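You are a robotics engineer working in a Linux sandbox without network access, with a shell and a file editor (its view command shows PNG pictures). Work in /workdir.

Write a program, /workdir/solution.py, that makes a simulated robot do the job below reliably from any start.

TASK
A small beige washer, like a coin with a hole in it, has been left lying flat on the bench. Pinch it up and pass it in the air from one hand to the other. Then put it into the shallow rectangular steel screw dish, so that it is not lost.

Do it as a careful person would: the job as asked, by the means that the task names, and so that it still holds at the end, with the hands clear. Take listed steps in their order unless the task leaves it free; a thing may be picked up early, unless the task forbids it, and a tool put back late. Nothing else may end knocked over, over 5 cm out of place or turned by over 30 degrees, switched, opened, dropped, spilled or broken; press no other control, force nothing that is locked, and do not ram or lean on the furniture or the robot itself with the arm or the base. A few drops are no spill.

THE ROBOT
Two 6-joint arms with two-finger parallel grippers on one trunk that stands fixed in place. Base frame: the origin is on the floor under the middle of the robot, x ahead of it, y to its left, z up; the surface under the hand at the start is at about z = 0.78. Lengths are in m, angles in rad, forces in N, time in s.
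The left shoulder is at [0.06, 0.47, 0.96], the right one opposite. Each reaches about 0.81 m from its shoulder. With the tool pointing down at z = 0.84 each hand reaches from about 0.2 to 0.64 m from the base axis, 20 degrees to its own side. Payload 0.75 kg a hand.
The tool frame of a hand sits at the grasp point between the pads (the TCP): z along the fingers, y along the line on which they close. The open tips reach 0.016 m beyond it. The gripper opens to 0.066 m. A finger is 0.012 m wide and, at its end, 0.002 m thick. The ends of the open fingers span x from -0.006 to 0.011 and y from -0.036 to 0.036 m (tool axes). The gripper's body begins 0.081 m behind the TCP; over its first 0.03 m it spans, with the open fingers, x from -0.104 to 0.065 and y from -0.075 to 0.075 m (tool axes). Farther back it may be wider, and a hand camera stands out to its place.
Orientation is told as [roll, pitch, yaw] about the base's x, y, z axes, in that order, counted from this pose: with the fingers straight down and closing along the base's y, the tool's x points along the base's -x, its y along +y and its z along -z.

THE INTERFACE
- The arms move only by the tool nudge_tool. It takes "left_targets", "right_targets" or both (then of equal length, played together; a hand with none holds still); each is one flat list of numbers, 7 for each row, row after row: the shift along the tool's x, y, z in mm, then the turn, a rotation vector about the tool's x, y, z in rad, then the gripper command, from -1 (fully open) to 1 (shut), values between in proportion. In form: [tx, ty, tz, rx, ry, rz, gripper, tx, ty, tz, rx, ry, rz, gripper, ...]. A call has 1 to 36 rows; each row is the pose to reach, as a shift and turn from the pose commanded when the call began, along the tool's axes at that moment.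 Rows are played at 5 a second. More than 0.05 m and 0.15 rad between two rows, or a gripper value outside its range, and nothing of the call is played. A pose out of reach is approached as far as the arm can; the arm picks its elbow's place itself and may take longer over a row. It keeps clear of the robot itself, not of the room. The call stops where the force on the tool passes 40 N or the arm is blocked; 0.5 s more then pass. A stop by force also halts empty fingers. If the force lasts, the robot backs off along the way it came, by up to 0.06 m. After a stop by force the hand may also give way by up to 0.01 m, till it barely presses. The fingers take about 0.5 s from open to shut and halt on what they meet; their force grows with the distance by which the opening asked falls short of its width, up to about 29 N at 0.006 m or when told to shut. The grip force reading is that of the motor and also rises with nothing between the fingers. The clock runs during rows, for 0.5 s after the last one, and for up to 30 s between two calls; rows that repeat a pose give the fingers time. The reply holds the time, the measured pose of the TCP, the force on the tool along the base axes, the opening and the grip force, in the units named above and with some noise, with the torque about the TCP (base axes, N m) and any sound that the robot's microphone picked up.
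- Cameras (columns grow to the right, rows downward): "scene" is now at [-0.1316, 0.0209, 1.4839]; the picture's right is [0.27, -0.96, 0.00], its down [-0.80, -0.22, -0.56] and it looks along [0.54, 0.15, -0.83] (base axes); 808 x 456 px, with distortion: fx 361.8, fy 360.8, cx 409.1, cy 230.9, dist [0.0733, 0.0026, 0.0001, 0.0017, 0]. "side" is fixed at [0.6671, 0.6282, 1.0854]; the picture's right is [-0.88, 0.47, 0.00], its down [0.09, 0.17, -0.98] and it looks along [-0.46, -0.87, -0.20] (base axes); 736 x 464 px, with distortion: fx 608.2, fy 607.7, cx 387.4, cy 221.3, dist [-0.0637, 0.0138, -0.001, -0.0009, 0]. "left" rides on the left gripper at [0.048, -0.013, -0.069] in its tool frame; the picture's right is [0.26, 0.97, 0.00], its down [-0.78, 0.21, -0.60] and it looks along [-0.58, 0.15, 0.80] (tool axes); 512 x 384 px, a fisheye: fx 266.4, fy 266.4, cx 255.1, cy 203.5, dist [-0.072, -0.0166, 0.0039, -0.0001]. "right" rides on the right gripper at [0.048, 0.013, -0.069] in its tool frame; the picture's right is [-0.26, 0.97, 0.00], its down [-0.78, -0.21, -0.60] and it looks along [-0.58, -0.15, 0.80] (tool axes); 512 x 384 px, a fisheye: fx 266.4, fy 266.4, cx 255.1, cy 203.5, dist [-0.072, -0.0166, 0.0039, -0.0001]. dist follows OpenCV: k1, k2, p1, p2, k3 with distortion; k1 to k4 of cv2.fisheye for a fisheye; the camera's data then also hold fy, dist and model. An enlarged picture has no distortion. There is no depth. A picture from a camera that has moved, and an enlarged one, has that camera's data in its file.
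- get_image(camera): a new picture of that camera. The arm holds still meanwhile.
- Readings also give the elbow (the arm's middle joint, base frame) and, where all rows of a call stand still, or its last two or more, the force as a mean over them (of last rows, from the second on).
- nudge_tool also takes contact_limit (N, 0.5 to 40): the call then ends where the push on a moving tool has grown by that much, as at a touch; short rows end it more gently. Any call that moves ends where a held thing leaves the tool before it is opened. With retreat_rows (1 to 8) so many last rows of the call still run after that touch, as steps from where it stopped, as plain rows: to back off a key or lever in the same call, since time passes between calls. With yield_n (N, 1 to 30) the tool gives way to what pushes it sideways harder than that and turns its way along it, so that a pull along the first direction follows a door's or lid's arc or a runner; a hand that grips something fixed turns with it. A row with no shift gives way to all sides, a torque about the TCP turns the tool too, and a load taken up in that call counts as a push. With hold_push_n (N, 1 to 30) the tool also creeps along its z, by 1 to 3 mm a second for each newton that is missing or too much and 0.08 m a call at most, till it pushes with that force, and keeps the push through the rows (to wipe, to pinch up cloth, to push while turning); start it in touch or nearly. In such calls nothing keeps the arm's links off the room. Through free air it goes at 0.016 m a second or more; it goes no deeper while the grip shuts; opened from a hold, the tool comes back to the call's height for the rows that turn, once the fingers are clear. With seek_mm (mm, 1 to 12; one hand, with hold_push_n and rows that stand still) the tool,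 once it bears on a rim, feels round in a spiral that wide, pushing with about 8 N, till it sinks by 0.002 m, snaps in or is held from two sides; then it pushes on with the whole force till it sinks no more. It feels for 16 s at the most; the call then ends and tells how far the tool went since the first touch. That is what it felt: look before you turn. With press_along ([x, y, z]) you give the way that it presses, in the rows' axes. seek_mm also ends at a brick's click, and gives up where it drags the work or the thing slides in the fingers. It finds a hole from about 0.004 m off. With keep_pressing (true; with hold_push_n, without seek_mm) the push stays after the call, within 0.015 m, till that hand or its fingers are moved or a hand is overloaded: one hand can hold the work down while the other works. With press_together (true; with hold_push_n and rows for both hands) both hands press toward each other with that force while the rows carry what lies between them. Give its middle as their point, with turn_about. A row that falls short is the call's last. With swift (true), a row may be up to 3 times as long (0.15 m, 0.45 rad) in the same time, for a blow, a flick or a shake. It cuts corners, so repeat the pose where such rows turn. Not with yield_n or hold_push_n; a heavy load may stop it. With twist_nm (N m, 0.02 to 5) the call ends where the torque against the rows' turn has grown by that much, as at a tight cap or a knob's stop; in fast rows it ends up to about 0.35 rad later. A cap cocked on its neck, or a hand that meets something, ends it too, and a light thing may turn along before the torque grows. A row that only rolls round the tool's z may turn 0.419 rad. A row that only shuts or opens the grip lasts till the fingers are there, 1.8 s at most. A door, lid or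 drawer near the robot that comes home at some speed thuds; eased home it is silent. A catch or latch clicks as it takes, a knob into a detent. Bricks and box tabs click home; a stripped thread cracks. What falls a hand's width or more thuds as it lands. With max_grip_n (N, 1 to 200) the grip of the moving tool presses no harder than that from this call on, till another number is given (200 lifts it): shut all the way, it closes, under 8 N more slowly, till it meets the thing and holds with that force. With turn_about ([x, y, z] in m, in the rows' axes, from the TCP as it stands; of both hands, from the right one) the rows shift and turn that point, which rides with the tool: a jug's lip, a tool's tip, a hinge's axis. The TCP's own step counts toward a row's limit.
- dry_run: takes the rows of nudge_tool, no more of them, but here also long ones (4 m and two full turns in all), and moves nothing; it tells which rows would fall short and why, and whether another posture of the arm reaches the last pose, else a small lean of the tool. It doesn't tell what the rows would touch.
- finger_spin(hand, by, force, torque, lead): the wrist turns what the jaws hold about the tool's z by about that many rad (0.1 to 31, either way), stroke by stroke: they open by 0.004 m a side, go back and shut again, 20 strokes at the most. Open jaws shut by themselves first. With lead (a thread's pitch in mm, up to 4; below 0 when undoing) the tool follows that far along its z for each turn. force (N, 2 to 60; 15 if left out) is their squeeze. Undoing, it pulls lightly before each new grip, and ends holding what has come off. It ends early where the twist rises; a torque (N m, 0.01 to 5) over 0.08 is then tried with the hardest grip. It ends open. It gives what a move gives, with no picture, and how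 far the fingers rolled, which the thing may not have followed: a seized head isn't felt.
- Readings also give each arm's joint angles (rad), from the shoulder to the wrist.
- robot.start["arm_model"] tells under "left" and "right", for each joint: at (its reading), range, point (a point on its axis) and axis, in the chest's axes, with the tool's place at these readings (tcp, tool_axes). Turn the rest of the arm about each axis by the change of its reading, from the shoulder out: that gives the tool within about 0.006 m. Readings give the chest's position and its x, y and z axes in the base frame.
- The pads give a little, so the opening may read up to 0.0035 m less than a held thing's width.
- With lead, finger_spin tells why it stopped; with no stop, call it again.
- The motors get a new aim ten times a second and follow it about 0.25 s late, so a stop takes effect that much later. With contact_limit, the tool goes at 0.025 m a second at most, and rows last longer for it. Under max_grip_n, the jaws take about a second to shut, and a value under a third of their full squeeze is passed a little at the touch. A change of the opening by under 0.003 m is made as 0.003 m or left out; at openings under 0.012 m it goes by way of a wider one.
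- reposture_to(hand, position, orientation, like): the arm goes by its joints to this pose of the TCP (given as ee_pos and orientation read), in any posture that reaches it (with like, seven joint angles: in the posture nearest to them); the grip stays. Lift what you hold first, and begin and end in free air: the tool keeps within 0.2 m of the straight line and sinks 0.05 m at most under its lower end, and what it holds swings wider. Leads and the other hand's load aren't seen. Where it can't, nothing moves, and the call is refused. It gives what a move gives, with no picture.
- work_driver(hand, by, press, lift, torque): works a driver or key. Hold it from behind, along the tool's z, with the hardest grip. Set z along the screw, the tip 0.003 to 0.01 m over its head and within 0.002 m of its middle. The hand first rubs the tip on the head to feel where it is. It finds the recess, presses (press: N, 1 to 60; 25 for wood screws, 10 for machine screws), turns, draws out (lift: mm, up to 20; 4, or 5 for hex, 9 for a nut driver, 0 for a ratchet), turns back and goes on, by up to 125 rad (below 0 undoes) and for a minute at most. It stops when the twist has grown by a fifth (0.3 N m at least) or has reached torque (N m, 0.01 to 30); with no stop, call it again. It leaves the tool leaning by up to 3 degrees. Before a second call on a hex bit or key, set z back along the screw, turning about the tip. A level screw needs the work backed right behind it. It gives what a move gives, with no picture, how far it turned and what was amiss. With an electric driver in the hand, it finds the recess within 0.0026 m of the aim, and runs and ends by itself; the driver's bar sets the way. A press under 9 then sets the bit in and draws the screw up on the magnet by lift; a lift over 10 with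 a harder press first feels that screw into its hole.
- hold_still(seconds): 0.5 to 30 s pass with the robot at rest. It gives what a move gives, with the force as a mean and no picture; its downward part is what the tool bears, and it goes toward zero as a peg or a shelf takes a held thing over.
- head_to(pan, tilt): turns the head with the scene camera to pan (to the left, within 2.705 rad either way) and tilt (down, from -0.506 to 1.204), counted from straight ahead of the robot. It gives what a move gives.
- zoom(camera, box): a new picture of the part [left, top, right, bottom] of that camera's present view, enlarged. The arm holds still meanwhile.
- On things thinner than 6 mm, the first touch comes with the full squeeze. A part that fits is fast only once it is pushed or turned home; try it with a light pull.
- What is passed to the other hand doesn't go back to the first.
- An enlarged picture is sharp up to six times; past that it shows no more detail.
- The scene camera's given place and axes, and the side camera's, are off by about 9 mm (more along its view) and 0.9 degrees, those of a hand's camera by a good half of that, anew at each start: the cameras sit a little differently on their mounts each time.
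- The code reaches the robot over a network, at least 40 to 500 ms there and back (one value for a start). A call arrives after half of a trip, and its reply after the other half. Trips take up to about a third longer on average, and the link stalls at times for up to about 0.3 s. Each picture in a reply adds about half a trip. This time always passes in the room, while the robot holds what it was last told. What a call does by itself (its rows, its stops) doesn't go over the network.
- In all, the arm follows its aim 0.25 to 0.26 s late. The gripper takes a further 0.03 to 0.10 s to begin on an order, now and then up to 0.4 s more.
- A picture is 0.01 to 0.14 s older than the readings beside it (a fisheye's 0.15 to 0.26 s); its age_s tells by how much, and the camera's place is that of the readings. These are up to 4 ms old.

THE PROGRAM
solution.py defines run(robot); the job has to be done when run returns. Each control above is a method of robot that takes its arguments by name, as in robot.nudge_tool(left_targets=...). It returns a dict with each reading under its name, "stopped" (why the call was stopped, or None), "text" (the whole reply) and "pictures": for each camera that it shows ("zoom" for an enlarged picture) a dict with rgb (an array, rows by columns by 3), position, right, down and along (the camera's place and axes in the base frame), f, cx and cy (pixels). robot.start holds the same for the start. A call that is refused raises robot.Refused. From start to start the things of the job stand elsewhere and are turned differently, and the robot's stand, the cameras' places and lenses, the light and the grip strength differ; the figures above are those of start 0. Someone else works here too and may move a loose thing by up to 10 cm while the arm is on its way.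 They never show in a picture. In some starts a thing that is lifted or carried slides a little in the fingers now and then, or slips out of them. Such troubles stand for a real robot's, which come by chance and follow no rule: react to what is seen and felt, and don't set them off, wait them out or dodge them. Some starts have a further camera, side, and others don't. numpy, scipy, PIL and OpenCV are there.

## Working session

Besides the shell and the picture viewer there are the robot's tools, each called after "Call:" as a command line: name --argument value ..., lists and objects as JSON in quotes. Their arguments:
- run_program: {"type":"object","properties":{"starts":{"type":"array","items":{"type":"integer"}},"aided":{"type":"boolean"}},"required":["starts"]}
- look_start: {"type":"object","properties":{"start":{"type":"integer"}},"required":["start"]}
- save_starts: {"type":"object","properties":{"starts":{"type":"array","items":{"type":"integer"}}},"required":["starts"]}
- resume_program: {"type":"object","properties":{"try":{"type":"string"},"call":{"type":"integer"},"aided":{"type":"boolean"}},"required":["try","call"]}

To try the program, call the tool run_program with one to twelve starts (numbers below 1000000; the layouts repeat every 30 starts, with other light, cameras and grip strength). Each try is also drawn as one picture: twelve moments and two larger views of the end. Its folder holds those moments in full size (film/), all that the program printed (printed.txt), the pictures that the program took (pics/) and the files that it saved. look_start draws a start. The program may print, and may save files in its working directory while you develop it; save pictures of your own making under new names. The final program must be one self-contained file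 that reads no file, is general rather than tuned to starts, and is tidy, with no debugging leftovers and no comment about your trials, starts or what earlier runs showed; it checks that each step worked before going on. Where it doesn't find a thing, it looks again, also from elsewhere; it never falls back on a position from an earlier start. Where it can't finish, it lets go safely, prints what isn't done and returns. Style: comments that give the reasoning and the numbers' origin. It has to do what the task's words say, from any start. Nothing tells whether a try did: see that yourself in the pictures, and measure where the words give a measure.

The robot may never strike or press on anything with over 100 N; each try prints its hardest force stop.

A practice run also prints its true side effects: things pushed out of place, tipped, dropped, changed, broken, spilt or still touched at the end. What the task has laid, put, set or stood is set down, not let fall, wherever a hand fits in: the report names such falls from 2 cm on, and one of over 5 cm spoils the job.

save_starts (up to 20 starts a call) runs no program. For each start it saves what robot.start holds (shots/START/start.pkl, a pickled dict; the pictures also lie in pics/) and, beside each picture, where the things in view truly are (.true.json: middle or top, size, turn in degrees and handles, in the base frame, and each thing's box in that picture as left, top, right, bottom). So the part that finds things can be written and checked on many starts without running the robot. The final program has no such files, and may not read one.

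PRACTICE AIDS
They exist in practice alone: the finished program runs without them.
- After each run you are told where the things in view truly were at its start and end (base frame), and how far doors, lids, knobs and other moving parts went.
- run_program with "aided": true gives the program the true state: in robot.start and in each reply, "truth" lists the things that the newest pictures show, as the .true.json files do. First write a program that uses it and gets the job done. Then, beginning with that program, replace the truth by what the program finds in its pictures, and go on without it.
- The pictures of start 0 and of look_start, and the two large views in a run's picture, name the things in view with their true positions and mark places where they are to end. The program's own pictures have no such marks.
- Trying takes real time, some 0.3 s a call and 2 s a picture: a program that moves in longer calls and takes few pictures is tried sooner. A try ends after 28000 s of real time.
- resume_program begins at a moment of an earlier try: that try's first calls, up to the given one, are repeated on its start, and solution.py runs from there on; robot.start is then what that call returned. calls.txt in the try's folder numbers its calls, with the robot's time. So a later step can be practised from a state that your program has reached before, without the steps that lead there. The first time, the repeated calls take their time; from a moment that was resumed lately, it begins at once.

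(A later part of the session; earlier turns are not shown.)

```bash
cd /workdir && cat src/00_doc* src/10_base*
```

```text
"""Pinches the washer off the bench, passes it to the other hand in the air and lays it in the dish.

The fingertips are millimetres and degrees from where they are read, and the washer is 18 mm
across, so the readings alone won't do. The head only tells roughly where things are. Each
hand's camera is then located against its own fingertips, and every last approach (to the
washer, to the other hand, to the dish) is steered by what that camera sees.

Lengths are in m, angles in rad, and places in the base frame unless said otherwise.
"""
from contextlib import suppress
from itertools import chain, product

import cv2
import numpy as np
from scipy import ndimage
from scipy.optimize import least_squares
from scipy.signal import fftconvolve
from scipy.spatial.distance import cdist
from scipy.spatial.transform import Rotation

DEBUG = {}  #dbg
MM = 1e-3
UP = np.array([0.0, 0.0, 1.0])
SIDE = {"left": 1.0, "right": -1.0}

# ---- The robot (task sheet; finger outline measured in enlarged pictures) ----
BENCH_Z = 0.78
FULL_OPENING = 66 * MM
FINGERS_DOWN = np.diag([-1.0, 1.0, -1.0])   # the tool's axes at roll = pitch = yaw = 0
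TIP = np.array([2.5, 0.0, 16.0]) * MM       # midway between the fingers' ends, tool axes
TIP_HALF_WIDTH = 5.0 * MM                   # a finger ends in a flat edge 10 mm long ...
TIP_THICKNESS = 1.6 * MM                    # ... and this thick

# ---- The things (measured in enlarged pictures) ----
WASHER_RADIUS = 9.0 * MM
WASHER_THICKNESS = 3.0 * MM
HOLE_RADIUS = 2.88 * MM
# The edges round its rim, each as mean radius and depth behind the face that is looked at.
# One face is chamfered and shows the hole; the other looks like a plain disc.
HOLED_FACE = np.array([[8.23, 0.0], [8.885, 0.65]]) * MM
PLAIN_FACE = np.array([[8.885, 0.0], [8.885, 2.35]]) * MM
DISH_SIZE = np.array([100.0, 70.0]) * MM    # over the rim
DISH_CORNER = 11 * MM
DISH_HEIGHT = 14 * MM
DISH_FLOOR = 3 * MM                         # of the floor above the bench

# The part of the bench that either hand can reach.
SEARCH_MIDDLE = np.array([0.45, 0.0, BENCH_Z])
SEARCH_HALF_SIZE = np.array([0.24, 0.34])

FIRST_LOOK = 110 * MM       # clear of things even if the head's estimate is 35 mm out
STAND_OFF = 70 * MM         # the same for the hands, each of which may be 25 mm out
PICKING_OPENING = 31 * MM   # 6.5 mm to spare on either side
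TAKING_OPENING = 40 * MM    # passes outside the giving fingers, wherever they are
TAKING_DEPTH = 7.5 * MM     # of the washer's near face behind the taking fingertips


class Setback(Exception):
    """A step didn't work; the text tells why."""


class Upright(Setback):
    """What was taken for the lying washer turns out to stand on its rim."""


# --------------------------------------------------------------------------
# Geometry and cameras
# --------------------------------------------------------------------------

def unit(v):
    v = np.asarray(v, float)
    return v / np.linalg.norm(v, axis=-1, keepdims=True)


def turn(rotvec):
    return cv2.Rodrigues(np.asarray(rotvec, float))[0]


def rotvec_of(R):
    return Rotation.from_matrix(R).as_rotvec()


def turn_between(a, b):
    """The smallest rotation that takes direction a to direction b."""
    axis = np.cross(a, b)
    sine = np.linalg.norm(axis)
    return turn(axis / max(sine, 1e-12) * np.arctan2(sine, a @ b))


def frame(z, x):
    """Axes (as columns) with this z, and with x as near to the given one as can be."""
    z = unit(z)
    x = unit(x - z * (z @ x))
    return np.column_stack([x, np.cross(z, x), z])


def heading(angle):
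    angle = np.asarray(angle, float)
    return np.stack([np.cos(angle), np.sin(angle), np.zeros_like(angle)], -1)


class View:
    """A picture with its camera, placed in whichever frame the caller works in."""

    def __init__(self, picture, position=None, axes=None):
        self.picture = picture
        self.rgb = np.asarray(picture["rgb"], np.float32)
        self.size = np.array(self.rgb.shape[1::-1])
        self.focal = np.array([picture["f"], picture.get("fy", picture["f"])])
        self.centre = np.array([picture["cx"], picture["cy"]])
        if position is None:
            position = picture["position"]
            axes = frame(picture["along"], np.asarray(picture["right"], float))
        self.position, self.axes = np.asarray(position, float), axes

    def placed(self, position, axes):
        return View(self.picture, position, axes)

    def project(self, points):
        """Pixels of points, with OpenCV's lens models where the picture has distortion."""
        seen = (points - self.position) @ self.axes
        xy = seen[..., :2] / np.maximum(seen[..., 2:], 1e-4)
        k = self.picture.get("dist")
        if k is not None:
            r2 = np.sum(xy ** 2, -1, keepdims=True) + 1e-12
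            if self.picture.get("model") == "fisheye":
                angle = np.arctan(np.sqrt(r2))
                xy = xy * angle / np.sqrt(r2) * np.polyval([*k[::-1], 1.0], angle ** 2)
            else:   # the tangential terms are under half a pixel
                xy = xy * np.polyval([k[4], k[1], k[0], 1.0], r2)
        return xy * self.focal + self.centre

    def shows(self, pixels, margin=1):
        return np.all((pixels >= margin) & (pixels < self.size - 1 - margin), -1)

    def smoothed(self, sigma):
        return cv2.GaussianBlur(self.rgb, (0, 0), sigma)


def sample(image, pixels):
    """The image's values at pixels of any shape."""
    at = [pixels[..., 1], pixels[..., 0]]
    if image.ndim == 2:
        return ndimage.map_coordinates(image, at, order=1, mode="nearest")
    return np.stack([sample(image[..., c], pixels) for c in range(image.shape[2])], -1)


class Plan:
    """A view redrawn square-on to a plane, so that things there have their true size and shape."""

    def __init__(self, view, middle, axes, half_size, pitch):
        self.axes, self.pitch = axes, pitch
        half = np.round(np.broadcast_to(half_size, 2) / pitch).astype(int)
        self.origin = middle - axes[:, :2] @ half * pitch
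        self.points = self.point(np.stack(np.meshgrid(np.arange(2 * half[0] + 1), np.arange(2 * half[1] + 1)), -1))
        pixels = view.project(self.points).astype(np.float32)
        self.valid = view.shows(pixels)
        # Smooth as much as the redrawing shrinks, so that grain averages out.
        shrink = pitch * view.focal[0] / np.linalg.norm(middle - view.position)
        self.rgb = cv2.remap(view.smoothed(max(0.4, 0.4 * shrink)), pixels, None,
                             cv2.INTER_LINEAR, borderMode=cv2.BORDER_REPLICATE)
        self.grey = self.rgb.mean(-1)

    def point(self, cells):
        return self.origin + np.asarray(cells) * self.pitch @ self.axes[:, :2].T

    def cell(self, points):
        return (points - self.origin) @ self.axes[:, :2] / self.pitch


def colours(plan):
    """Brightness, lack of green, and blue over red, as logarithms."""
    log = np.log(plan.rgb + 10)
    return np.array([log.mean(-1), log @ np.float32([0.5, -1, 0.5]), log[..., 2] - log[..., 0]])


def against_bench(plan, bench=None):
    """A plan's colours less the bench's, which is olive and fills most of it, or of the second plan.

    Shadows and the camera's colour cast hardly change the last two.
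    """
    bench = bench or plan
    reference = colours(bench)[:, bench.valid]
    lit = reference[0] >= np.median(reference[0])
    return colours(plan) - np.median(reference[:, lit], 1)[:, None, None]


def peaks(score, spacing, count):
    """Cells (column, row) of the highest local maxima, best first."""
    rows, columns = np.nonzero((score == ndimage.maximum_filter(score, spacing)) & (score > 0))
    best = np.argsort(-score[rows, columns])[:count]
    return np.column_stack([columns[best], rows[best]])


def peak_position(values, index):
    """Where each row's peak at index lies between the samples, by a parabola."""
    index = np.clip(index, 1, values.shape[1] - 2)
    before, at, after = (values[np.arange(len(index)), index + i] for i in (-1, 0, 1))
    return index + np.clip(0.5 * (before - after) / np.minimum(before - 2 * at + after, -1e-9), -1, 1)
```

```bash
cd /workdir && cat src/20_tips* src/30_washer*
```

```text
# --------------------------------------------------------------------------
# Seeing the fingertips
# --------------------------------------------------------------------------

def camera_mount(hand):
    """Place and axes of a hand's camera in its tool frame, as the task sheet gives them."""
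    s = SIDE[hand]
    return (np.array([48.0, -13.0 * s, -69.5]) * MM,
            frame([-0.577, 0.153 * s, 0.802], np.array([0.256 * s, 0.967, 0.0])))


def fingertip_outline(opening):
    """Points on the last 12 mm of the fingers' outline as their camera sees it, with tangents."""
    points, tangents = [], []
    for s in (1, -1):
        far = TIP + [-TIP_HALF_WIDTH, s * opening / 2, 0]
        near = TIP + [TIP_HALF_WIDTH, s * opening / 2, 0]
        outer = near + [0, s * TIP_THICKNESS, 0]
        corners = [far + 12 * MM * np.array([-0.334, s * 0.09, -1]), far, near, outer,
                   outer + 12 * MM * np.array([0.192, s * 0.45, -1])]
        for a, b, count in zip(corners, corners[1:], (12, 10, 2, 12)):
            for t in np.arange(1, count + 1) / (count + 1):
                points.append(a + (b - a) * t)
                tangents.append(s * unit(b - a))
    return np.array(points), np.array(tangents)


def outline_in(view, points, tangents):
    """An outline's pixels, and there its outward normals."""
    pixels = view.project(points)
    along = unit(view.project(points + 0.1 * MM * tangents) - pixels)
    return pixels, np.stack([along[..., 1], -along[..., 0]], -1)


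def locate_camera(view, opening):
    """The camera's true place and axes in the tool frame, from the dark fingertips in its picture.

    view stands at the nominal mount. Returns None unless both fingers' outlines fit.
    """
    points, tangents = fingertip_outline(opening)
    grey = view.smoothed(0.8).mean(-1)
    # Coarse: the mount is off by up to 15 mm across the view and 30 mm along it. Both fingers
    # have to stand out, and one bright edge mustn't outweigh the rest, hence log and clip.
    log = np.log(grey + 10)
    across = np.arange(-15.4, 15.5, 0.7) * MM
    best, shift = -1.0, None
    for depth in np.arange(-30, 30.1, 1.5) * MM:
        shifts = np.stack(np.meshgrid(across, across, [depth]), -1).reshape(-1, 3) @ view.axes.T
        pixels, normals = outline_in(view, points[::2] - shifts[:, None], tangents[::2])
        step = np.clip(sample(log, pixels + 4 * normals) - sample(log, pixels - 4 * normals), -0.5, 0.5)
        score = step.reshape(len(shifts), 2, -1).mean(2).min(1)
        if score.max() > best:
            best, shift = score.max(), shifts[score.argmax()]

    def moved(x):
        return view.placed(view.position + x[:3] * MM, turn(x[3:] * MM) @ view.axes)

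    x = np.r_[shift / MM, 0, 0, 0]
    for reach in (8, 4, 3):
        pixels, normals = outline_in(moved(x), points, tangents)
        offsets = np.arange(-reach, reach + 0.1, 0.25)
        rise = np.gradient(sample(grey, pixels[:, None] + normals[:, None] * offsets[:, None]), axis=1)
        edges = pixels + normals * offsets[rise.argmax(1)][:, None]
        usable = view.shows(edges, reach) & (rise.max(1) > 0.5)

        def misfit(x):
            return np.sum((moved(x).project(points) - edges) * normals, 1) * usable

        # The mount's axes are off by about 9 mrad; edges are good to half a pixel.
        x = least_squares(lambda x: np.r_[misfit(x) / 0.5, x[3:] / 9], x, loss="soft_l1").x
    fitting = (usable & (np.abs(misfit(x)) < 1.2)).reshape(2, -1).mean(1)
    return (moved(x).position, moved(x).axes) if fitting.min() > 0.6 else None


# --------------------------------------------------------------------------
# Seeing the washer
# --------------------------------------------------------------------------

def axes_about(normal):
    return frame(normal, np.eye(3)[np.argmin(np.abs(normal))])


def edge_directions(image, valid, sigma, grain):
    """Edges as complex numbers at twice their angle, of length 1 where they exceed `grain` medians.

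    Their strength is left out, as the washer is hardly brighter than the bench and shadows cross it.
    """
    down, right = np.gradient(cv2.GaussianBlur(image, (0, 0), sigma))
    slope = right + 1j * down
    return slope ** 2 / (np.abs(slope) ** 2 + (grain * np.median(np.abs(slope[valid])) + 1e-3) ** 2) * valid


def ring_kernel(radius):
    """Weights along a circle (radius in cells) that add up to 1, and each one's angle."""
    offsets = np.arange(-int(radius) - 3, int(radius) + 4)
    spokes = offsets + 1j * offsets[:, None]
    ring = np.exp(-(np.abs(spokes) - radius) ** 2)
    return ring / ring.sum(), np.angle(spokes)


def roundness(edges, radius):
    """For each cell, the share of a circle round it that edges run along."""
    ring, angle = ring_kernel(radius)
    return fftconvolve(edges, ring * np.exp(-2j * angle), "same").real


def washer_candidates(view):
    """Places on the bench that look like the washer: score, middle of the underside, hole showing.

    The score is about 1 for the plain face and 1.6 for the holed one.
    """
    plan = Plan(view, SEARCH_MIDDLE + WASHER_THICKNESS * UP, np.eye(3), SEARCH_HALF_SIZE, 0.8 * MM)
    brightness, tint, _ = against_bench(plan)
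    bright_edges = edge_directions(brightness, plan.valid, 0.7, 4)
    tint_edges = edge_directions(tint, plan.valid, 1.5, 2)
    rim = 8.6 * MM / plan.pitch   # between the chamfer's two edges
    hole = roundness(bright_edges, HOLE_RADIUS / plan.pitch)
    score = roundness(bright_edges, rim) + roundness(tint_edges, rim) + 0.5 * np.maximum(hole, 0)
    # Its face has to be beige (a tint of 0.02) all round, which rules out knobs, plugs and loops of lead.
    beige = np.exp(-((tint - 0.02) / 0.06) ** 2 - (brightness / 1.2) ** 2) * plan.valid
    score *= fftconvolve(beige, ring_kernel(0.65 * rim)[0], "same")
    return [(score[row, column], plan.point([column, row]) - WASHER_THICKNESS * UP, hole[row, column] > 0.4)
            for column, row in peaks(score, int(2 * rim), 4)]


def circle_guesses(view, centre, normal, radii, doubt):
    """Places within about `doubt` of the centre where edges run along circles of these radii, best first."""
    plan = Plan(view, centre, axes_about(normal), WASHER_RADIUS + 2 * MM + 1.3 * doubt, 0.3 * MM)
    edges = edge_directions(plan.grey, plan.valid, 0.7, 4)
    most = doubt / np.linalg.norm(centre - view.position)
    scales = np.linspace(1 - most, 1 + most, 2 * int(most / 0.025) + 3)
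    scores = np.array([sum(roundness(edges, scale * radius / plan.pitch) for radius in radii) for scale in scales])
    dbg('   guess', scores.max() / len(radii))  #dbg
    return [view.position + (plan.point([column, row]) - view.position) / scales[scores[:, row, column].argmax()]
            for column, row in peaks(scores.max(0), int(WASHER_RADIUS / plan.pitch), 2)]


def spoke_edges(view, image, centre, normal, holed):
    """Rays through the edges that 72 spokes from the centre cross: the hole's, and the rim's."""
    radii = np.arange(1.5, 11.0, 0.04) * MM
    spokes = heading(np.arange(72) * np.pi / 36) @ axes_about(normal).T
    profiles = sample(image, view.project(centre + spokes[:, None] * radii[:, None]))
    change = np.linalg.norm(np.gradient(profiles, axis=1), axis=2)
    grain = np.median(change[:, (radii > 4.5 * MM) & (radii < 6.8 * MM)])
    sharp = ndimage.white_tophat(change, size=(1, 17))   # most shadows have soft edges
    edge = (change == ndimage.maximum_filter1d(change, 7, axis=1)) & (sharp > 3.5 * grain)
    edge[:, [0, -1]] = False
    in_hole = change * (radii < 4.5 * MM)
    hole = edge & (in_hole > 0.4 * in_hole.max(1, keepdims=True)) & holed
    # The face is even, so its rim is the first edge on the way out (a chamfer has two);
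    # what lies beyond may be anything, such as the wires of the fan's grille.
    rim = edge & (radii > 6.8 * MM)
    rim &= np.cumsum(rim, 1) <= 1 + holed
    rays = []
    for chosen in (hole, rim):
        spoke, index = np.nonzero(chosen)
        radius = np.interp(peak_position(change[spoke], index), np.arange(len(radii)), radii)
        rays.append(centre + spokes[spoke] * radius[:, None] - view.position)
    return rays


def fit_washer(view, centre, normal, holed, slack):
    """Fits the washer's face to edges within `slack` mm of a guess: how many fit, its centre and its normal.

    The ring's size tells its distance to about 0.5 mm, and its ellipse the normal to a degree.
    """
    circles = HOLED_FACE if holed else PLAIN_FACE
    distance = np.linalg.norm(centre - view.position)
    image = view.smoothed(max(0.7, 0.08 * MM * view.focal[0] / distance))
    across = axes_about(normal)[:, :2]

    def pose(x):
        return centre + x[:3] * MM, unit(normal + across @ x[3:])

    def off_circle(x, rays, radius, depth):
        c, n = pose(x)
        c = c - view.position - depth * n
        reach = np.linalg.norm(rays * (c @ n / (rays @ n))[:, None] - c, axis=1)
        # Reckoned at the guess's distance, or a nearer ring would always fit better.
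        return (reach - radius) * distance / np.linalg.norm(c)

    def misfits(x):
        face, behind = (off_circle(x, rim, *circle) for circle in circles)
        shows = (face > 0) & (np.abs(behind) < face)   # the edge behind only shows outside the face
        return off_circle(x, hole, HOLE_RADIUS, 0.0), np.where(shows, behind, face)

    # Each stage: how far off (mm) edges of the hole and of the rim still count, and how far the
    # normal may stray. The hole's strong edge comes first; it tells the chamfer's two apart.
    if holed:
        stages = [(0.3 * slack, 100, 0.012), (0.05, 100, 0.012)]
    else:
        stages = [(100, slack, 0.02), (100, 0.4, 0.03), (100, 0.15, 0.04)]
    stages += [(0.05, 0.15, 0.06), (0.05, 0.08, 0.06)]
    x = np.zeros(5)
    for hole_slack, rim_slack, lean in stages:
        hole, rim = spoke_edges(view, image, *pose(x), holed)
        # Pads that sink into the rim, and their shadows, leave edges inside the true one.
        rim = rim[misfits(x)[1] > -1.2 * rim_slack * MM - 0.05 * MM]

        def residuals(x):
            on_hole, on_rim = misfits(x)
            return np.r_[on_hole / (hole_slack * MM), on_rim / (rim_slack * MM), x[:3] / 5, x[3:] / lean]

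        x = least_squares(residuals, x, loss="cauchy", x_scale="jac").x
    on_hole, on_rim = (np.sum(np.abs(misfit) < 0.12 * MM) for misfit in misfits(x))
    dbg('   fit', on_hole, on_rim, x)  #dbg
    DEBUG.setdefault('fits', {})[tuple(pose(x)[0])] = dict(pose=pose(x), rays=(hole[:len(hole) * holed], rim), mis=misfits(x), n=(on_hole, on_rim))  #dbg
    DEBUG.update(DEBUG['fits'][tuple(pose(x)[0])])  #dbg
    return on_rim * (on_hole >= 30 * holed), *pose(x)


def find_washer(view, centre, normals, doubt, holed):
    """Centre and normal of the washer's face, if it's within about `doubt` of where it's expected; else None.

    Of the 72 spokes, 36 to 70 fit on the washer, as fingers hide some, and under 25 on other things.
    """
    radii = [HOLED_FACE[0, 0], HOLE_RADIUS] if holed else [PLAIN_FACE[0, 0]]
    most, best = 33, None
    for normal in normals:
        for guess, slack in product(circle_guesses(view, centre, normal, radii, doubt), (1.0, 2.0)):
            count, *fit = fit_washer(view, guess, normal, holed, slack)
            if count > most and np.linalg.norm(fit[0] - centre) < 2 * doubt + 3 * MM:
                most, best = count, fit
        if most >= 48:
            break
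    if best: DEBUG.update(DEBUG['fits'][tuple(best[0])])  #dbg
    DEBUG['fits'] = {}  #dbg
    return best


def newcomers(before, now, dish):
    """Places where a head view shows detail that an earlier one doesn't, the strongest first.

    That finds the washer in any attitude. On its rim it gives 9 times the grain and more, all else under 6.
    """
    plans = [Plan(view, SEARCH_MIDDLE + WASHER_RADIUS * UP, np.eye(3), SEARCH_HALF_SIZE, MM) for view in (before, now)]
    # The arms' shadows shift a little too, but are soft.
    old, new = (cv2.GaussianBlur(plan.grey, (0, 0), 1) - cv2.GaussianBlur(plan.grey, (0, 0), 3) for plan in plans)
    plan = plans[1]
    # Glints on the dark fan come and go, and the dish may have been nudged.
    steady = cv2.medianBlur(np.uint8(plan.grey), 31) > 0.5 * np.median(plan.grey)
    steady &= plan.valid & (np.abs(dish.outside(plan.points) + 4 * MM) > 12 * MM)
    gain = np.minimum(np.abs(new - old), np.abs(new)) ** 2 * (np.abs(new) > np.abs(old)) * steady
    gain = cv2.GaussianBlur(gain, (0, 0), 4)
    dbg('   new', [(np.sqrt(gain[r, c] / np.median(gain)), plan.point([c, r])[:2] * 1e3) for c, r in peaks(gain, 60, 3)])  #dbg
    return [plan.point(cell) - WASHER_RADIUS * UP for cell in peaks(gain - 6 ** 2 * np.median(gain), 60, 3)]


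def standing_kernels(axis, sight, pitch):
    """For a washer on its rim as a plan shows it: weights for the band that is its top, and for its outline."""
    circle = WASHER_RADIUS * heading(np.linspace(-np.pi, np.pi, 49))
    faces = np.array([circle + side * WASHER_THICKNESS / 2 * UP for side in (1, -1)]) @ frame(axis, -sight).T
    # Mirrored, as convolving mirrors them again; in sixteenths of a cell.
    front, back = np.int32(16 * (40 - (faces - faces[..., 2:] * sight / sight[2])[..., :2] / pitch))
    band, whole = (cv2.fillPoly(np.zeros((81, 81)), [outline], 1, shift=4)
                   for outline in (np.r_[front[14:35], back[34:13:-1]], cv2.convexHull(np.r_[front, back])))
    around = cv2.dilate(band, np.ones((9, 9))) - band
    down, right = np.gradient(cv2.GaussianBlur(whole, (0, 0), 0.8))
    steepness = np.hypot(right, down)
    return band / band.sum() - around / around.sum(), steepness / steepness.sum() * np.exp(-2j * np.arctan2(down, right))


def find_standing(view, middle, doubt, bench):
    """Middle and axis of the washer, if it stands on its rim within about `doubt` of there; else None.

    Its faces may be hidden or lit by the bench, so it is told by its tinted top and by its outline.
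    """
    for half_size in (WASHER_RADIUS + 6 * MM + doubt, 25 * MM):   # the second time with the true line of sight
        plan, sight = Plan(view, middle, np.eye(3), half_size, 0.5 * MM), middle - view.position
        brightness, tint, blue = ndimage.gaussian_filter(against_bench(plan, bench), (0, 0.8, 0.8))
        # Its tint is 0.015 to 0.03. Leads are darker, and steel is bluer.
        beige = np.interp(tint, [0.005, 0.015, 0.03, 0.04], [0, 1, 1, 0]) * (brightness > -0.4) * (blue < 0.07)
        # The dish's outer wall mirrors the bench and so looks beige too: it lies between the two.
        steel = ndimage.binary_opening((blue > 0.09) & (tint > 0.025) & (brightness > -0.7), iterations=4)
        bare = ndimage.binary_opening(~steel & (brightness > -0.7), iterations=24)
        beige *= ~(ndimage.binary_dilation(steel, iterations=20) & ndimage.binary_dilation(bare, iterations=10))
        cues, best = (beige * plan.valid, edge_directions(plan.grey, plan.valid, 0.9, 2)), (0.0, middle, UP)
        for axis in heading(np.arange(24) * np.pi / 24):
            top, outline = (np.maximum(fftconvolve(cue, kernel, "same").real, 0)
                            for cue, kernel in zip(cues, standing_kernels(axis, sight, plan.pitch)))
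            score = np.sqrt(top * outline)
            if score.max() > best[0]:
                best = score.max(), plan.point(peaks(score, 9, 1)[0]), axis
        middle = best[1]
    dbg('   standing', best[0], middle * 1e3, best[2])  #dbg
    DEBUG['standing'] = middle, np.arctan2(best[2][1], best[2][0]), best[0]  #dbg
    return best[1:] if best[0] > 0.28 else None   # it gives over 0.35, leads and the bare bench under 0.25
```

```bash
cd /workdir && cat src/40_dish* src/50_hand*
```

```text
# --------------------------------------------------------------------------
# Seeing the dish and what else stands on the bench
# --------------------------------------------------------------------------

class Dish:
    """Where the dish stands: the middle of its rim, and the heading of its long side."""

    def __init__(self, middle, angle, match=0.0):
        self.middle, self.angle, self.match = middle, angle, match
        self.floor = middle + (DISH_FLOOR - DISH_HEIGHT) * UP
        self.axes = frame(UP, heading(angle))

    def toward(self, point):
        """From the floor's middle toward a point, as far as leaves the fingers 27 mm to the rim."""
        room = np.r_[DISH_SIZE / 2 - 27 * MM, 0]
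        return self.axes @ np.clip((point - self.floor) @ self.axes, -room, room)

    def outside(self, points):
        """How far points lie outside the rim's outline, seen from above."""
        along = (points - self.middle) @ self.axes
        beyond = np.abs(along[..., :2]) - (DISH_SIZE / 2 - DISH_CORNER)
        return np.linalg.norm(np.maximum(beyond, 0), axis=-1) + np.minimum(beyond.max(-1), 0) - DISH_CORNER


def steel_in(plan):
    """+0.5 where a plan shows bare steel, -0.5 where it shows the bench or something coloured.

    What is as dark as the fingers, or out of view, counts as neither.
    """
    brightness, tint, blue = against_bench(plan)
    tint, blue = tint / 0.042, blue / 0.14   # each is now 1 on the dish, as measured, and 0 on the bench
    steel = np.clip(tint + blue - 0.3, 0, 1) * (tint - blue < 1.2)   # red lacks green too
    return (steel - 0.5) * np.clip(2 * brightness + 2.4, 0, 1) * plan.valid


def match_dish(view, middles, radius, angles):
    """The Dish that matches best at one of these headings, level with one of the middles and near it.

    Its match is the share of its outline that has steel inside and none outside: 0.6 to 0.9 in
    full view and less with the fingers in it. Two of its sides, or a grey box's corner, give 0.45.
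    """
    pitch, corner = 1.5 * MM, 69 * MM
    plans = [Plan(view, middle, np.eye(3), radius + corner, pitch) for middle in middles]
    planes = [(plan, steel_in(plan)) for plan in plans]
    cells = round(corner / pitch)
    offsets = np.arange(-cells, cells + 1) * pitch
    grid = np.stack(np.meshgrid(offsets, offsets, [0.0]), -1)[:, :, 0]
    found = []
    for angle in angles:
        across = (Dish(np.zeros(3), angle).outside(grid) - 0.7 * MM) / (3 * MM)   # blur widens it a little
        step = -across * np.exp(-across ** 2 / 2)
        inside, outside = np.maximum(step, 0), np.maximum(-step, 0)
        for plan, steel in planes:
            match = fftconvolve(steel, inside / inside.sum() - outside / outside.sum(), "valid")
            row, column = np.unravel_index(match.argmax(), match.shape)
            found.append(Dish(plan.point([column + cells, row + cells]), angle, match[row, column]))
    return max(found, key=lambda dish: dish.match)


def find_dish(view, middle, radius, height_doubt=0.0):
    """The best match at any heading. Its size in the picture tells its height, where that's in doubt."""
    def rises(most, step):
        return np.arange(-most, most + 1e-6, step)[:, None]

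    rough = match_dish(view, middle + rises(height_doubt, 12 * MM) * UP, radius, np.radians(np.arange(0, 180, 6)))
    sight = rough.middle - view.position
    return match_dish(view, rough.middle + rises(height_doubt / 3, 2 * MM) * sight / sight[2], 6 * MM,
                      rough.angle + np.radians(np.arange(-4, 5)))


def things_in(plan):
    """Where a plan shows something other than the bare bench."""
    log = np.log(plan.rgb + 10)
    log -= np.median(log[plan.valid], 0)
    brightness = log.mean(-1)
    tint = log - brightness[..., None]
    # Shadows and stains stay within these bounds, and the yellow tape lies flat.
    thing = (np.abs(brightness) > 0.6) | (np.linalg.norm(tint, axis=-1) > 0.13)
    thing &= ~((tint[..., 2] < -0.12) & (np.abs(tint[..., 0] - tint[..., 1]) < -0.7 * tint[..., 2]))
    # The dark strip before the bench's front edge lies below the top.
    front = int(np.median(ndimage.binary_opening(~thing & plan.valid, iterations=3).argmax(1)))
    thing[:, :front + 4] = False
    return thing & plan.valid


class Obstacles:
    """What stands on the bench, as the head sees it: low things, and tall ones."""

    LOW, TALL = 16 * MM, 180 * MM   # batteries, leads, pliers and the dish; the fume fan

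    def __init__(self, view, dish, washer):
        self.plan = plan = Plan(view, SEARCH_MIDDLE, np.eye(3), SEARCH_HALF_SIZE, 2 * MM)
        off_dish = dish.outside(plan.points)
        thing = things_in(plan) & (off_dish > 12 * MM)
        thing &= np.linalg.norm((plan.points - washer)[..., :2], axis=-1) > WASHER_RADIUS + 1.5 * MM
        # One picture tells no height, so whatever is over 5 cm across counts as tall, and so
        # does the part of the bench that it hides. It may be grey, and go on beyond the picture.
        solid = (thing | (steel_in(plan) > 0.4)) & (off_dish > 12 * MM)
        tall = cv2.morphologyEx(np.uint8(solid | ~plan.valid), cv2.MORPH_CLOSE, np.ones((5, 5)))
        tall = cv2.morphologyEx(tall, cv2.MORPH_OPEN, np.ones((27, 27))).astype(bool) & solid
        tall = ndimage.binary_dilation(tall, iterations=5, mask=thing)
        low = thing & ~tall | (np.abs(off_dish + 2 * MM) < 2 * MM)   # with the dish's rim
        self.masks = low, tall  #dbg
        self.distances = [ndimage.distance_transform_edt(~mask) * plan.pitch if mask.any() else np.ones(mask.shape)
                          for mask in (low, tall)]

    def gaps(self, points):
        """Each point's distance from the low things and from the tall ones."""
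        cells, height = self.plan.cell(points), points[..., 2] - BENCH_Z
        return [np.hypot(sample(distance, cells), np.maximum(height - top, 0))
                for distance, top in zip(self.distances, (self.LOW, self.TALL))]

    def room(self, spots):
        """How near a low thing comes to a spot on the bench, or to any of several."""
        return self.gaps(np.atleast_2d(spots))[0].min()

# --------------------------------------------------------------------------
# One arm with its fingers and camera
# --------------------------------------------------------------------------

WAIST, SHOULDER, ELBOW, ROLL, PITCH, SPIN = range(6)


def lifted(q, angle):
    """A posture raised from the shoulder: about 6 mm for each 0.01 rad, and always within reach."""
    return None if q is None else q - angle * np.eye(6)[SHOULDER]


def zoom(robot, camera, view, points):
    """An enlarged picture of the part of a view that holds these points."""
    pixels = view.project(np.asarray(points))
    box = np.clip(np.r_[pixels.min(0), pixels.max(0)], 0, np.tile(view.size, 2)).astype(int)
    if min(box[2:] - box[:2]) < 16:
        raise Setback("what was to be looked at is out of the camera's view")
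    return robot.zoom(camera=camera, box=box.tolist())["pictures"]["zoom"]


def square_about(view, point, half_size):
    """Corners of a square round a point, facing the camera."""
    corners = np.array([[1, 1, 0], [1, -1, 0], [-1, 1, 0], [-1, -1, 0]]) * half_size
    return point + corners @ frame(point - view.position, view.axes[:, 0]).T


class Hand:
    """Moves one arm joint by joint, since that is where its friction sits."""

    TURNING = [0, 1, 3, 4, 5, 6]   # of the seven angles read, the third is fixed
    # Where each joint comes to rest, less its aim, after turning down and after turning up
    # (rad, measured). The shoulder's 45 mrad are 25 mm at the tool.
    LAG = np.array([[3, 33, 11, 6, 7, 4], [-3, -12, -4, -6, -7, -4]]) * 1e-3

    def __init__(self, robot, readings, name):
        self.robot, self.readings, self.name = robot, readings, name
        model = robot.start["arm_model"][name]
        chest = np.array(robot.start["chest axes"]).T
        origin = np.array(robot.start["chest position"])
        self.zero = np.array(model["at"])[self.TURNING]
        self.limits = np.array(model["range"])[self.TURNING].T
        self.pivots = np.array(model["point"])[self.TURNING] @ chest.T + origin
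        self.hinges = unit(np.array(model["axis"])[self.TURNING] @ chest.T)
        tool = chest @ np.array(model["tool_axes"]).T
        self.tcp, self.tool = chest @ model["tcp"] + origin, frame(tool[:, 2], tool[:, 0])
        self.wrist = (self.pivots[PITCH] - self.tcp) @ self.tool
        self.body = body_points(name)
        self.aim = self.zero.copy()
        self.partner = None
        self.aim_known = True
        self.lag = self.LAG.copy()
        self.grip = -1.0
        self.skew = np.eye(3)   # the tool's true axes in those that are read
        self.mount = None       # the camera's place and axes in the tool frame, once measured

    # ---- Kinematics ----

    def forward(self, q, point=(0, 0, 0)):
        """A point of the tool, the tool's axes and their Jacobian, and the joints' places."""
        R, shift, hinges, pivots = np.eye(3), np.zeros(3), [], []
        for hinge, pivot, angle in zip(self.hinges, self.pivots, q - self.zero):
            hinges.append(R @ hinge)
            pivots.append(R @ pivot + shift)
            R = R @ turn(hinge * angle)
            shift = pivots[-1] - R @ pivot
        axes = R @ self.tool
        place = R @ self.tcp + shift + axes @ point
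        return place, axes, np.vstack([np.cross(hinges, place - pivots).T, np.transpose(hinges)]), pivots

    def solve(self, position, axes, q):
        """Joint angles near q at which the tool is read in this pose; None if there are none."""
        wrist = position + axes @ self.wrist
        for _ in range(60):
            place, now, jacobian, _ = self.forward(q, self.wrist)
            error = np.r_[wrist - place, rotvec_of(axes @ now.T)]
            if np.abs(error).max() < 1e-6:
                return q
            q = q + np.clip(np.linalg.solve(jacobian.T @ jacobian + 1e-6 * np.eye(6), jacobian.T @ error), -0.4, 0.4)
        return None

    def posture(self, position, axes):
        """Joint angles for a true tool pose; None if out of reach.

        The wrist always bends the same way, so no move passes through its straight position,
        where the robot would choose the joint angles differently.
        """
        q = self.solve(position, axes @ self.skew.T, self.zero)
        if q is None:
            return None
        if np.sin(q[PITCH]) < 0:
            q = q * [1, 1, 1, 1, -1, 1] + np.array([0, 0, 0, 1, 0, 1]) * np.pi
        q = (q + np.pi) % (2 * np.pi) - np.pi
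        return q if self.leeway(q) > 0.05 and q[PITCH] > 0.2 else None

    def leeway(self, q):
        return min(np.min(q - self.limits[0]), np.min(self.limits[1] - q))

    def within_limits(self, q):
        return np.clip(q, self.limits[0] + 0.04, self.limits[1] - 0.04)

    def stretch(self, position, axes):
        """The wrist's distance from the shoulder; the straight arm spans 0.606 m."""
        return np.linalg.norm(position + axes @ self.wrist - self.pivots[SHOULDER], axis=-1)

    # ---- Readings ----

    @property
    def opening(self):
        return self.readings[self.name + "_opening"]

    def tip_height(self):
        return self.forward(self.joints(), TIP)[0][2] - BENCH_Z

    def read_pose(self):
        orientation = Rotation.from_euler("xyz", self.readings[self.name + "_orientation"])
        return np.array(self.readings[self.name + "_ee_pos"]), orientation.as_matrix() @ FINGERS_DOWN

    def pose(self):
        position, axes = self.read_pose()
        return position, axes @ self.skew

    def joints(self):
        """The joint angles; they are read in steps of 1.5 mrad, so the TCP's reading refines them."""
        q = np.array(self.readings[self.name + "_joint angles"])[self.TURNING]
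        place, _, jacobian, _ = self.forward(q)
        return q + np.linalg.pinv(jacobian[:3], 0.02) @ (self.read_pose()[0] - place)

    # ---- Moving ----

    def play(self, corners, pace=25 * MM, pause=1):
        """Takes the joints' aim along straight stretches through these corners."""
        aims = [self.aim]
        for corner in corners:
            start = aims[-1]
            motion = np.abs([self.forward(q)[2] @ (corner - start) for q in (start, (start + corner) / 2, corner)])
            # A row may be 50 mm and 0.15 rad long.
            steps = int(max(np.linalg.norm(motion[:, :3], axis=1).max() / pace,
                            np.linalg.norm(motion[:, 3:], axis=1).max() / 0.12)) + 1
            aims += list(np.linspace(start, corner, steps + 1)[1:])
        aims = aims[1:] + aims[-1:] * pause
        for first in range(0, len(aims), 36):
            position, axes = self.forward(self.aim)[:2]
            rows = [np.r_[(p - position) @ axes / MM, rotvec_of(axes.T @ R), self.grip]
                    for p, R, _, _ in map(self.forward, aims[first:first + 36])]
            reply = self.robot.nudge_tool(**{self.name + "_targets": np.ravel(rows).tolist()})
            self.readings.update(reply)
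            self.aim = aims[first + len(rows) - 1]
            if reply["stopped"] or np.abs(self.joints() - self.aim).max() > 0.15:
                dbg('STOP', reply['stopped'], self.joints() - self.aim)  #dbg
                # At a stop the robot drops the aims of both arms for what it measures.
                for hand in (self, self.partner) if reply["stopped"] else (self,):
                    hand.aim, hand.aim_known = hand.joints(), False
                raise Setback(f"the {self.name} arm didn't finish its move ({reply['stopped'] or 'it fell short'})")
            if "out of reach" in reply["text"]:
                # A tool that bears on something and is turned over 0.05 rad off its aim counts as
                # out of reach: the robot keeps the aim's position and takes over the measured axes.
                aim = self.solve(self.forward(self.aim)[0], self.read_pose()[1], self.aim)
                dbg('SHORT', reply['text'][reply['text'].find('out of reach'):][:170], aim - self.aim)  #dbg
                self.aim = self.joints() if aim is None else aim

    def retake_aim(self):
        """Rows count from the last aim. Where that is in doubt, a move to a given pose sets it anew."""
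        aim = self.within_limits(lifted(self.joints(), 0.06))
        position, axes = self.forward(aim)[:2]
        orientation = Rotation.from_matrix(axes @ FINGERS_DOWN).as_euler("xyz")
        with suppress(self.robot.Refused):
            self.readings.update(self.robot.reposture_to(
                hand=self.name, position=position.tolist(), orientation=orientation.tolist(),
                like=np.insert(aim, 2, 0.0).tolist()))
            self.aim, self.aim_known = aim, True
        dbg('retake', self.name, self.aim_known, (self.joints() - aim) * 1e3)  #dbg

    def move(self, *postures, joints=range(6), pace=25 * MM, touching=False):
        """Takes joints through these postures, aiming past each by their lag. The others keep their aim."""
        at, corners = self.joints(), [self.aim]
        for goal in postures:
            if goal is None:
                raise Setback(f"the {self.name} arm can't reach where it has to go")
            moving = np.isin(range(6), joints) & (np.abs(goal - at) > 0.002)
            way = (goal > at).astype(int), range(6)
            # The slack is taken up first, so that all joints set off together.
            corners += [np.where(moving, q - self.lag[way], corners[-1]) for q in (at, goal)]
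            slid, at = moving & (np.abs(goal - at) > 0.012), np.where(moving, goal, at)
        self.play(corners[1:], pace)
        if not touching:   # the lag changes with the posture; a joint that slid tells its present one
            seen = np.clip(self.joints() - self.aim, self.LAG[way] - 0.015, self.LAG[way] + 0.015)
            self.lag[way] += 0.7 * slid * (seen - self.lag[way])
        dbg('  move', self.name, 'err mrad', (self.joints() - goal) * 1e3 * moving, 'tip', (self.forward(self.joints(), TIP)[0] - self.forward(goal, TIP)[0]) * 1e3, 'F', self.readings[self.name + '_wrist_force'])  #dbg

    def trim(self, goal, joints, senses=1.0):
        """A small correction. A joint at rest sticks and then jumps by 10 mrad, so it takes a run-up."""
        self.move(goal - 0.022 * senses, goal, joints=joints)

    def lift(self, angle):
        self.move(self.within_limits(lifted(self.joints(), angle)), joints=[SHOULDER], pace=12 * MM)

    def rise(self, height):
        """Leaves the bench from the shoulder, then goes straight up, as that alone would swing the hand outward."""
        position, axes = self.pose()
        goal = self.posture(position + height * UP, axes)
        if goal is None:
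            self.lift(height / 0.6)
        else:
            self.move(lifted(self.joints(), 0.025), goal, pace=12 * MM)

    def steered(self, point, target, joints):
        """The posture in which a tool point is at the target, by turning three joints only."""
        q = self.joints()
        for _ in range(3):
            place, _, jacobian, _ = self.forward(q, self.skew @ point)
            q[joints] += np.clip(np.linalg.solve(jacobian[:3, joints], target - place), -0.2, 0.2)
        return self.within_limits(q)

    def set_opening(self, width):
        self.grip = 1 - 2 * width / FULL_OPENING
        self.play([], pause=3)

    def shut(self):
        """Shuts in steps, as the first pad to touch would knock the washer over at full speed."""
        for width in (28, 22, 18, 0):
            self.set_opening(width * MM)

    def holds_washer(self):
        """Shut on the washer alone, the opening reads its width less the pads' give of up to 3.5 mm."""
        return self.grip == 1 and 0 < 2 * WASHER_RADIUS - self.opening < 4 * MM

    # ---- Looking ----

    def measure_mount(self):
        """Finds the camera's true place from the fingertips, twice over. They need a light background."""
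        nominal = camera_mount(self.name)
        whole, mounts = View(self.robot.start["pictures"][self.name], *nominal), []
        for opening in (TAKING_OPENING, PICKING_OPENING):
            self.set_opening(opening)
            picture = zoom(self.robot, self.name, whole, square_about(whole, TIP, opening / 2 + 25 * MM))
            mounts.append(locate_camera(View(picture, *nominal), self.opening))
            dbg(' mount', self.name, mounts[-1] and ((mounts[-1][0] - nominal[0]) @ nominal[1] * 1e3, (TIP - mounts[-1][0]) @ mounts[-1][1] * 1e3))  #dbg
            if mounts[-1] is None:
                return
        tips = [(TIP - place) @ axes for place, axes in mounts]
        if np.linalg.norm(tips[0] - tips[1]) < 2 * MM:
            self.mount = mounts[1][0] + mounts[1][1] @ (tips[1] - tips[0]) / 2, mounts[1][1]

    def camera(self):
        """The camera's place and axes in the base frame, such that it sees the fingertips truly."""
        (position, axes), (place, facing) = self.pose(), self.mount
        return position + axes @ place, axes @ facing

    def look(self):
        return View(self.robot.get_image(camera=self.name)["pictures"][self.name], *self.camera())

    def look_closely(self, point, half_size):
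        whole = View(self.robot.start["pictures"][self.name], *self.camera())
        return View(zoom(self.robot, self.name, whole, square_about(whole, point, half_size)), *self.camera())

    def measure_washer(self, centre, normal, doubt, holed):
        """Centre and normal of the washer's face, if it is within `doubt` of where it's expected."""
        view = self.look_closely(centre, WASHER_RADIUS + 3 * MM + doubt)
        case('washer', view.position, view.axes, centre, [normal], doubt, holed)  #dbg
        found = find_washer(view, centre, [normal], doubt, holed)
        dbg('   seen', found and ((found[0] - self.pose()[0]) @ self.pose()[1] * 1e3, np.degrees(found[1] @ self.pose()[1]), (found[0] - centre) * 1e3), DEBUG.get('n'))  #dbg
        return found

    def measure_held(self, centre, normal, holed):
        """The same in the tool frame, for a washer in the fingers; it may have tipped between the pads."""
        position, axes = self.pose()
        view = self.look_closely(position + axes @ centre, WASHER_RADIUS + 10 * MM).placed(*self.mount)
        normals = [turn([0, tipped, 0]) @ normal for tipped in np.radians([0, 14, -14, 28, -28, 42, -42])]
        case('washer', view.position, view.axes, centre, normals, 6 * MM, holed)  #dbg
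        found = find_washer(view, centre, normals, 6 * MM, holed)
        dbg('   held', found and ((found[0] - TIP) * 1e3, np.degrees(found[1]), (found[0] - centre) * 1e3), DEBUG.get('n'))  #dbg
        return found
```

```bash
cd /workdir && cat src/60_plan*
```

```text
# --------------------------------------------------------------------------
# Choosing postures and ways
# --------------------------------------------------------------------------

TOUCHING = 10.0   # the scale of the costs below


def finger_points(opening):
    """Points on the corners of the fingers, which widen by 18 degrees and thicken by 25."""
    return np.array([TIP + [sx * min(TIP_HALF_WIDTH + 0.33 * back, 25 * MM), sy * (opening / 2 + out), -back]
                     for back in np.array([0, 7, 14, 25, 40, 60, 80]) * MM
                     for out in (0, min(TIP_THICKNESS + 0.45 * back, 25 * MM))
                     for sx in (-1, 0, 1) for sy in (-1, 1)])


def body_points(name):
    """Points on the rest of the hand: its camera, its rails, the bracket opposite and the wrist."""
    boxes = [((0, 65), (0, -28 * SIDE[name]), (-100, -55)), ((-30, 30), (-75, 75), (-125, -81)),
             ((-104, 0), (-30, 30), (-140, -81)), ((-35, 35), (-35, 35), (-235, -125))]
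    return np.concatenate([np.stack(np.meshgrid(*(np.linspace(*span, 4) for span in box)), -1).reshape(-1, 3)
                           for box in boxes]) * MM


def shortfall(value, wanted, scale):
    return (max(wanted - value, 0.0) / scale) ** 2


def hand_points(hand, q, opening):
    """The points of a hand's fingers and of its body, and its forearm's middle line, in a posture."""
    position, axes, _, pivots = hand.forward(q)
    fingers, body = (position + points @ (axes @ hand.skew).T for points in (finger_points(opening), hand.body))
    return fingers, body, np.linspace(pivots[ELBOW], pivots[PITCH], 10)


def crowding(hand, q, opening, obstacles):
    """A cost for how near the arm comes to things; 0 with room to spare, about TOUCHING at a touch.

    The fingertips are steered by sight and need little room. The rest of the arm is
    up to 20 mm from where it is read, and the forearm is 60 mm thick.
    """
    fingers, body, forearm = hand_points(hand, q, opening)
    (fingers_low, fingers_tall), (body_low, body_tall), (_, forearm_tall) = (
        [gap.min() for gap in obstacles.gaps(points)] for points in (fingers, body, forearm))
    body_tall = min(body_tall, forearm_tall - 30 * MM)
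    return (shortfall(fingers_low, 9 * MM, 3 * MM)
            + shortfall(min(body_low, body[:, 2].min() - BENCH_Z), 28 * MM, 8 * MM)
            + shortfall(fingers_tall, 40 * MM, 13 * MM) + shortfall(body_tall, 45 * MM, 13 * MM)
            + shortfall(min(fingers_tall, body_tall), 5 * MM, 0.8 * MM))   # what is tall could topple


class Reach:
    """A way to hold the hand down at the bench: turned by yaw, leaning about the closing line."""

    def __init__(self, yaw, lean):
        self.yaw, self.lean = yaw, lean
        self.axes = turn(yaw * UP) @ FINGERS_DOWN @ turn([0, lean, 0])
        # A leaning finger stands on a corner. Counted inward from that, its pad comes within
        # 1.2 mm of the bench, and so covers half of the washer's rim, between these bounds.
        slopes = np.tan([np.radians(72) - abs(lean), max(abs(lean), 0.01)])
        bounds = np.minimum(1.2 * MM / slopes, 2 * TIP_HALF_WIDTH) * [-1, 1]
        self.slack = min(np.ptp(bounds) / 2 - 0.3 * MM, 2.2 * MM)
        # The point of the tool that is to stand on the bench, under the washer's middle.
        side = -1.0 if lean > 0 else 1.0
        self.foot = TIP + [side * TIP_HALF_WIDTH, 0, 0] - side * bounds.mean() * turn([0, -lean, 0])[:, 0]

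    def position(self, spot, back=0.0):
        """The TCP's place with the foot on the spot, or drawn back from it along the fingers.

        Drawn back, it also leaves the spot a little to the camera's side, clear of the fingers.
        """
        return spot - self.axes @ (self.foot + [0.15 * back, 0, back])

    def posture(self, hand, spot, back=0.0):
        return hand.posture(self.position(spot, back), self.axes)


def choose_reach(hand, spot, obstacles, failed=(), yaws=np.radians(np.arange(0, 360, 15)), pinching=False):
    """The easiest Reach to a spot on the bench, and its cost. It avoids the yaws that have failed."""
    best = (np.inf, None)
    leans = sorted(np.radians(np.arange(-40, 31, 5)), key=abs)
    for lean, yaw in product(leans, yaws):
        reach = Reach(yaw, lean)
        # A leaning pad covers less of the washer's rim. With the camera's side up, the camera
        # also sees the washer square-on, and so tells its tilt less well.
        cost = (lean / np.radians(12 if pinching or lean > 0 else 18)) ** 2
        cost += 2 * sum(np.cos(yaw - other) > 0.9 for other in failed)
        # Near full stretch the arm is at its softest, and there is no room to correct.
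        stretch = max(hand.stretch(reach.position(spot, back), reach.axes) for back in (0, FIRST_LOOK))
        cost += shortfall(-stretch, -0.55, 0.017)
        if cost >= best[0] or stretch > 0.6:
            continue
        postures = [reach.posture(hand, spot, back) for back in (0, FIRST_LOOK)]
        if any(q is None for q in postures):
            continue
        # The first look is reached unseen, so there the room counts threefold.
        for q, weight in zip(postures, (1, 3)):
            cost += weight * crowding(hand, q, PICKING_OPENING, obstacles) + shortfall(hand.leeway(q), 0.4, 0.2)
        # Whatever else lay between the fingertips would be pinched along with the washer.
        between = spot + np.linspace(-0.5, 0.5, 11)[:, None] * PICKING_OPENING * reach.axes[:, 1]
        cost += shortfall(obstacles.room(between), 6 * MM, 0.9 * MM) + 0.05 * postures[0][SPIN] ** 2
        if cost < best[0]:
            best = (cost, reach)
    return best


def risk(hand, q, obstacles):
    """The crowding of an arm on its way, where the other hand and the bench count too."""
    own, other = hand_points(hand, q, hand.opening), hand_points(hand.partner, hand.partner.joints(), FULL_OPENING)
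    return (crowding(hand, q, hand.opening, obstacles) + shortfall(own[0][:, 2].min(), BENCH_Z + 50 * MM, 15 * MM)
            + shortfall(cdist(np.concatenate(own), np.concatenate(other)).min(), 60 * MM, 18 * MM))


def travel(hand, goal, obstacles, pace=25 * MM):
    """Moves to a posture, lifted from the shoulder on the way by as little as keeps it clear."""
    if goal is None:
        raise Setback(f"the {hand.name} arm can't reach where it has to go")
    if hand.tip_height() < 50 * MM:
        hand.rise(70 * MM)
    start, ways = hand.joints(), []
    for lift in (0.0, 0.1, 0.2, 0.35, 0.5):
        corners = [start, hand.within_limits(lifted(start, lift)), hand.within_limits(lifted(goal, lift)), goal]
        path = np.concatenate([np.linspace(a, b, int(np.abs(b - a).max() / 0.08) + 2)
                               for a, b in zip(corners, corners[1:])])
        ways.append((max(risk(hand, q, obstacles) for q in path) + lift, corners[1:] if lift else [goal]))
    cost, way = min(ways, key=lambda way: way[0])
    dbg('  travel', hand.name, [round(w[0], 1) for w in ways], 'ends', risk(hand, start, obstacles), risk(hand, goal, obstacles), goal)  #dbg
    if cost > risk(hand, start, obstacles) + 0.7 * TOUCHING:
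        raise Setback(f"there is no clear way for the {hand.name} arm")
    hand.move(*way, pace=pace)


def way_down(hand, q, goal, obstacles):
    """Postures from q toward pointing down with the fingertips at a goal, as far as there is room.

    The washer is carried low and flat wherever it can be: should it slip, it then stays
    where it lands, while one that falls on edge from high up rolls away.
    """
    place, axes = hand.forward(q, TIP)[:2]
    shift, step, way = (goal - place) / 6, turn(rotvec_of(turn_between(axes[:, 2], -UP)) / 6), [q]
    for _ in range(6):
        for tips, turned in ((place + shift, step @ axes), (place, step @ axes), (place + shift, axes)):
            position = tips - turned @ TIP
            q = hand.solve(position, turned, way[-1])
            if (q is not None and hand.leeway(q) > 0.1 and q[PITCH] > 0.3 and hand.stretch(position, turned) < 0.59
                    and risk(hand, q, obstacles) < 0.3 * TOUCHING):
                place, axes = tips, turned
                way.append(q)
                break
    dbg('  way_down', hand.name, len(way), way[-1], place, np.degrees(np.arccos(min(1, -axes[2, 2]))))  #dbg
    return way


def choose_meeting(giver, taker, held, normal, clearing, obstacles, failed):
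    """Where the hands meet: the giver's posture there, the taker's axes, and a name for the choice.

    They meet tip to tip along the washer's axis, their closing lines at right angles, so
    that each has two free sides of the rim. `held` and `normal` tell where the washer is
    in the giver's tool frame. In case it slips, they meet low and above free bench.
    """
    toward_taker = np.array([0, -SIDE[giver.name], 0])
    offsets = np.array([*product((0, -0.04, -0.08), np.arange(-0.12, 0.21, 0.02), np.arange(0.19, 0.35, 0.03))])
    best = (np.inf,)
    for offset, roll in product(offsets, (-1, 1)):
        # Toward the robot the bench ends, so that way counts most.
        cost = (offset[0] / 0.06) ** 2 + (offset[1] / 0.15) ** 2 + 8 * offset[2]
        cost += shortfall(obstacles.room(clearing + offset * [1, 1, 0]), 45 * MM, 30 * MM)
        cost += sum(roll == other_roll and abs(offset[1] - other_y) < 0.1 for other_roll, other_y in failed)
        if cost >= best[0]:
            continue
        # Both cameras look from above, one from either side.
        giver_axes = frame(toward_taker, UP + [roll, 0, 0]) @ frame(-normal, np.eye(3)[0]).T
        taker_axes = frame(-toward_taker, UP - [roll, 0, 0])
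        postures = [(hand, hand.posture(clearing + offset - axes @ (point + [0, 0, back]), axes))
                    for hand, axes, point in ((giver, giver_axes, held), (taker, taker_axes, TIP))
                    for back in (0, STAND_OFF)]
        if any(q is None for _, q in postures):
            continue
        # The wrists need room to turn, and must be bent for their roll to move the fingertips.
        cost += sum(crowding(hand, q, TAKING_OPENING, obstacles) + shortfall(hand.leeway(q), 0.6, 0.2)
                    + shortfall(q[PITCH], 0.7, 0.2) for hand, q in postures)
        if cost < best[0]:
            best = (cost, postures[0][1], taker_axes, (roll, offset[1]))
            DEBUG['meeting'] = (round(cost, 1), clearing + offset - BENCH_Z * UP, roll, [round(hand.stretch(*hand.forward(q)[:2]), 3) for hand, q in postures])  #dbg
    dbg('   meeting', DEBUG.get('meeting'))  #dbg
    if best[0] > 2 * TOUCHING:
        raise Setback("there is no free place for the hands to meet")
    return best[1:]
```

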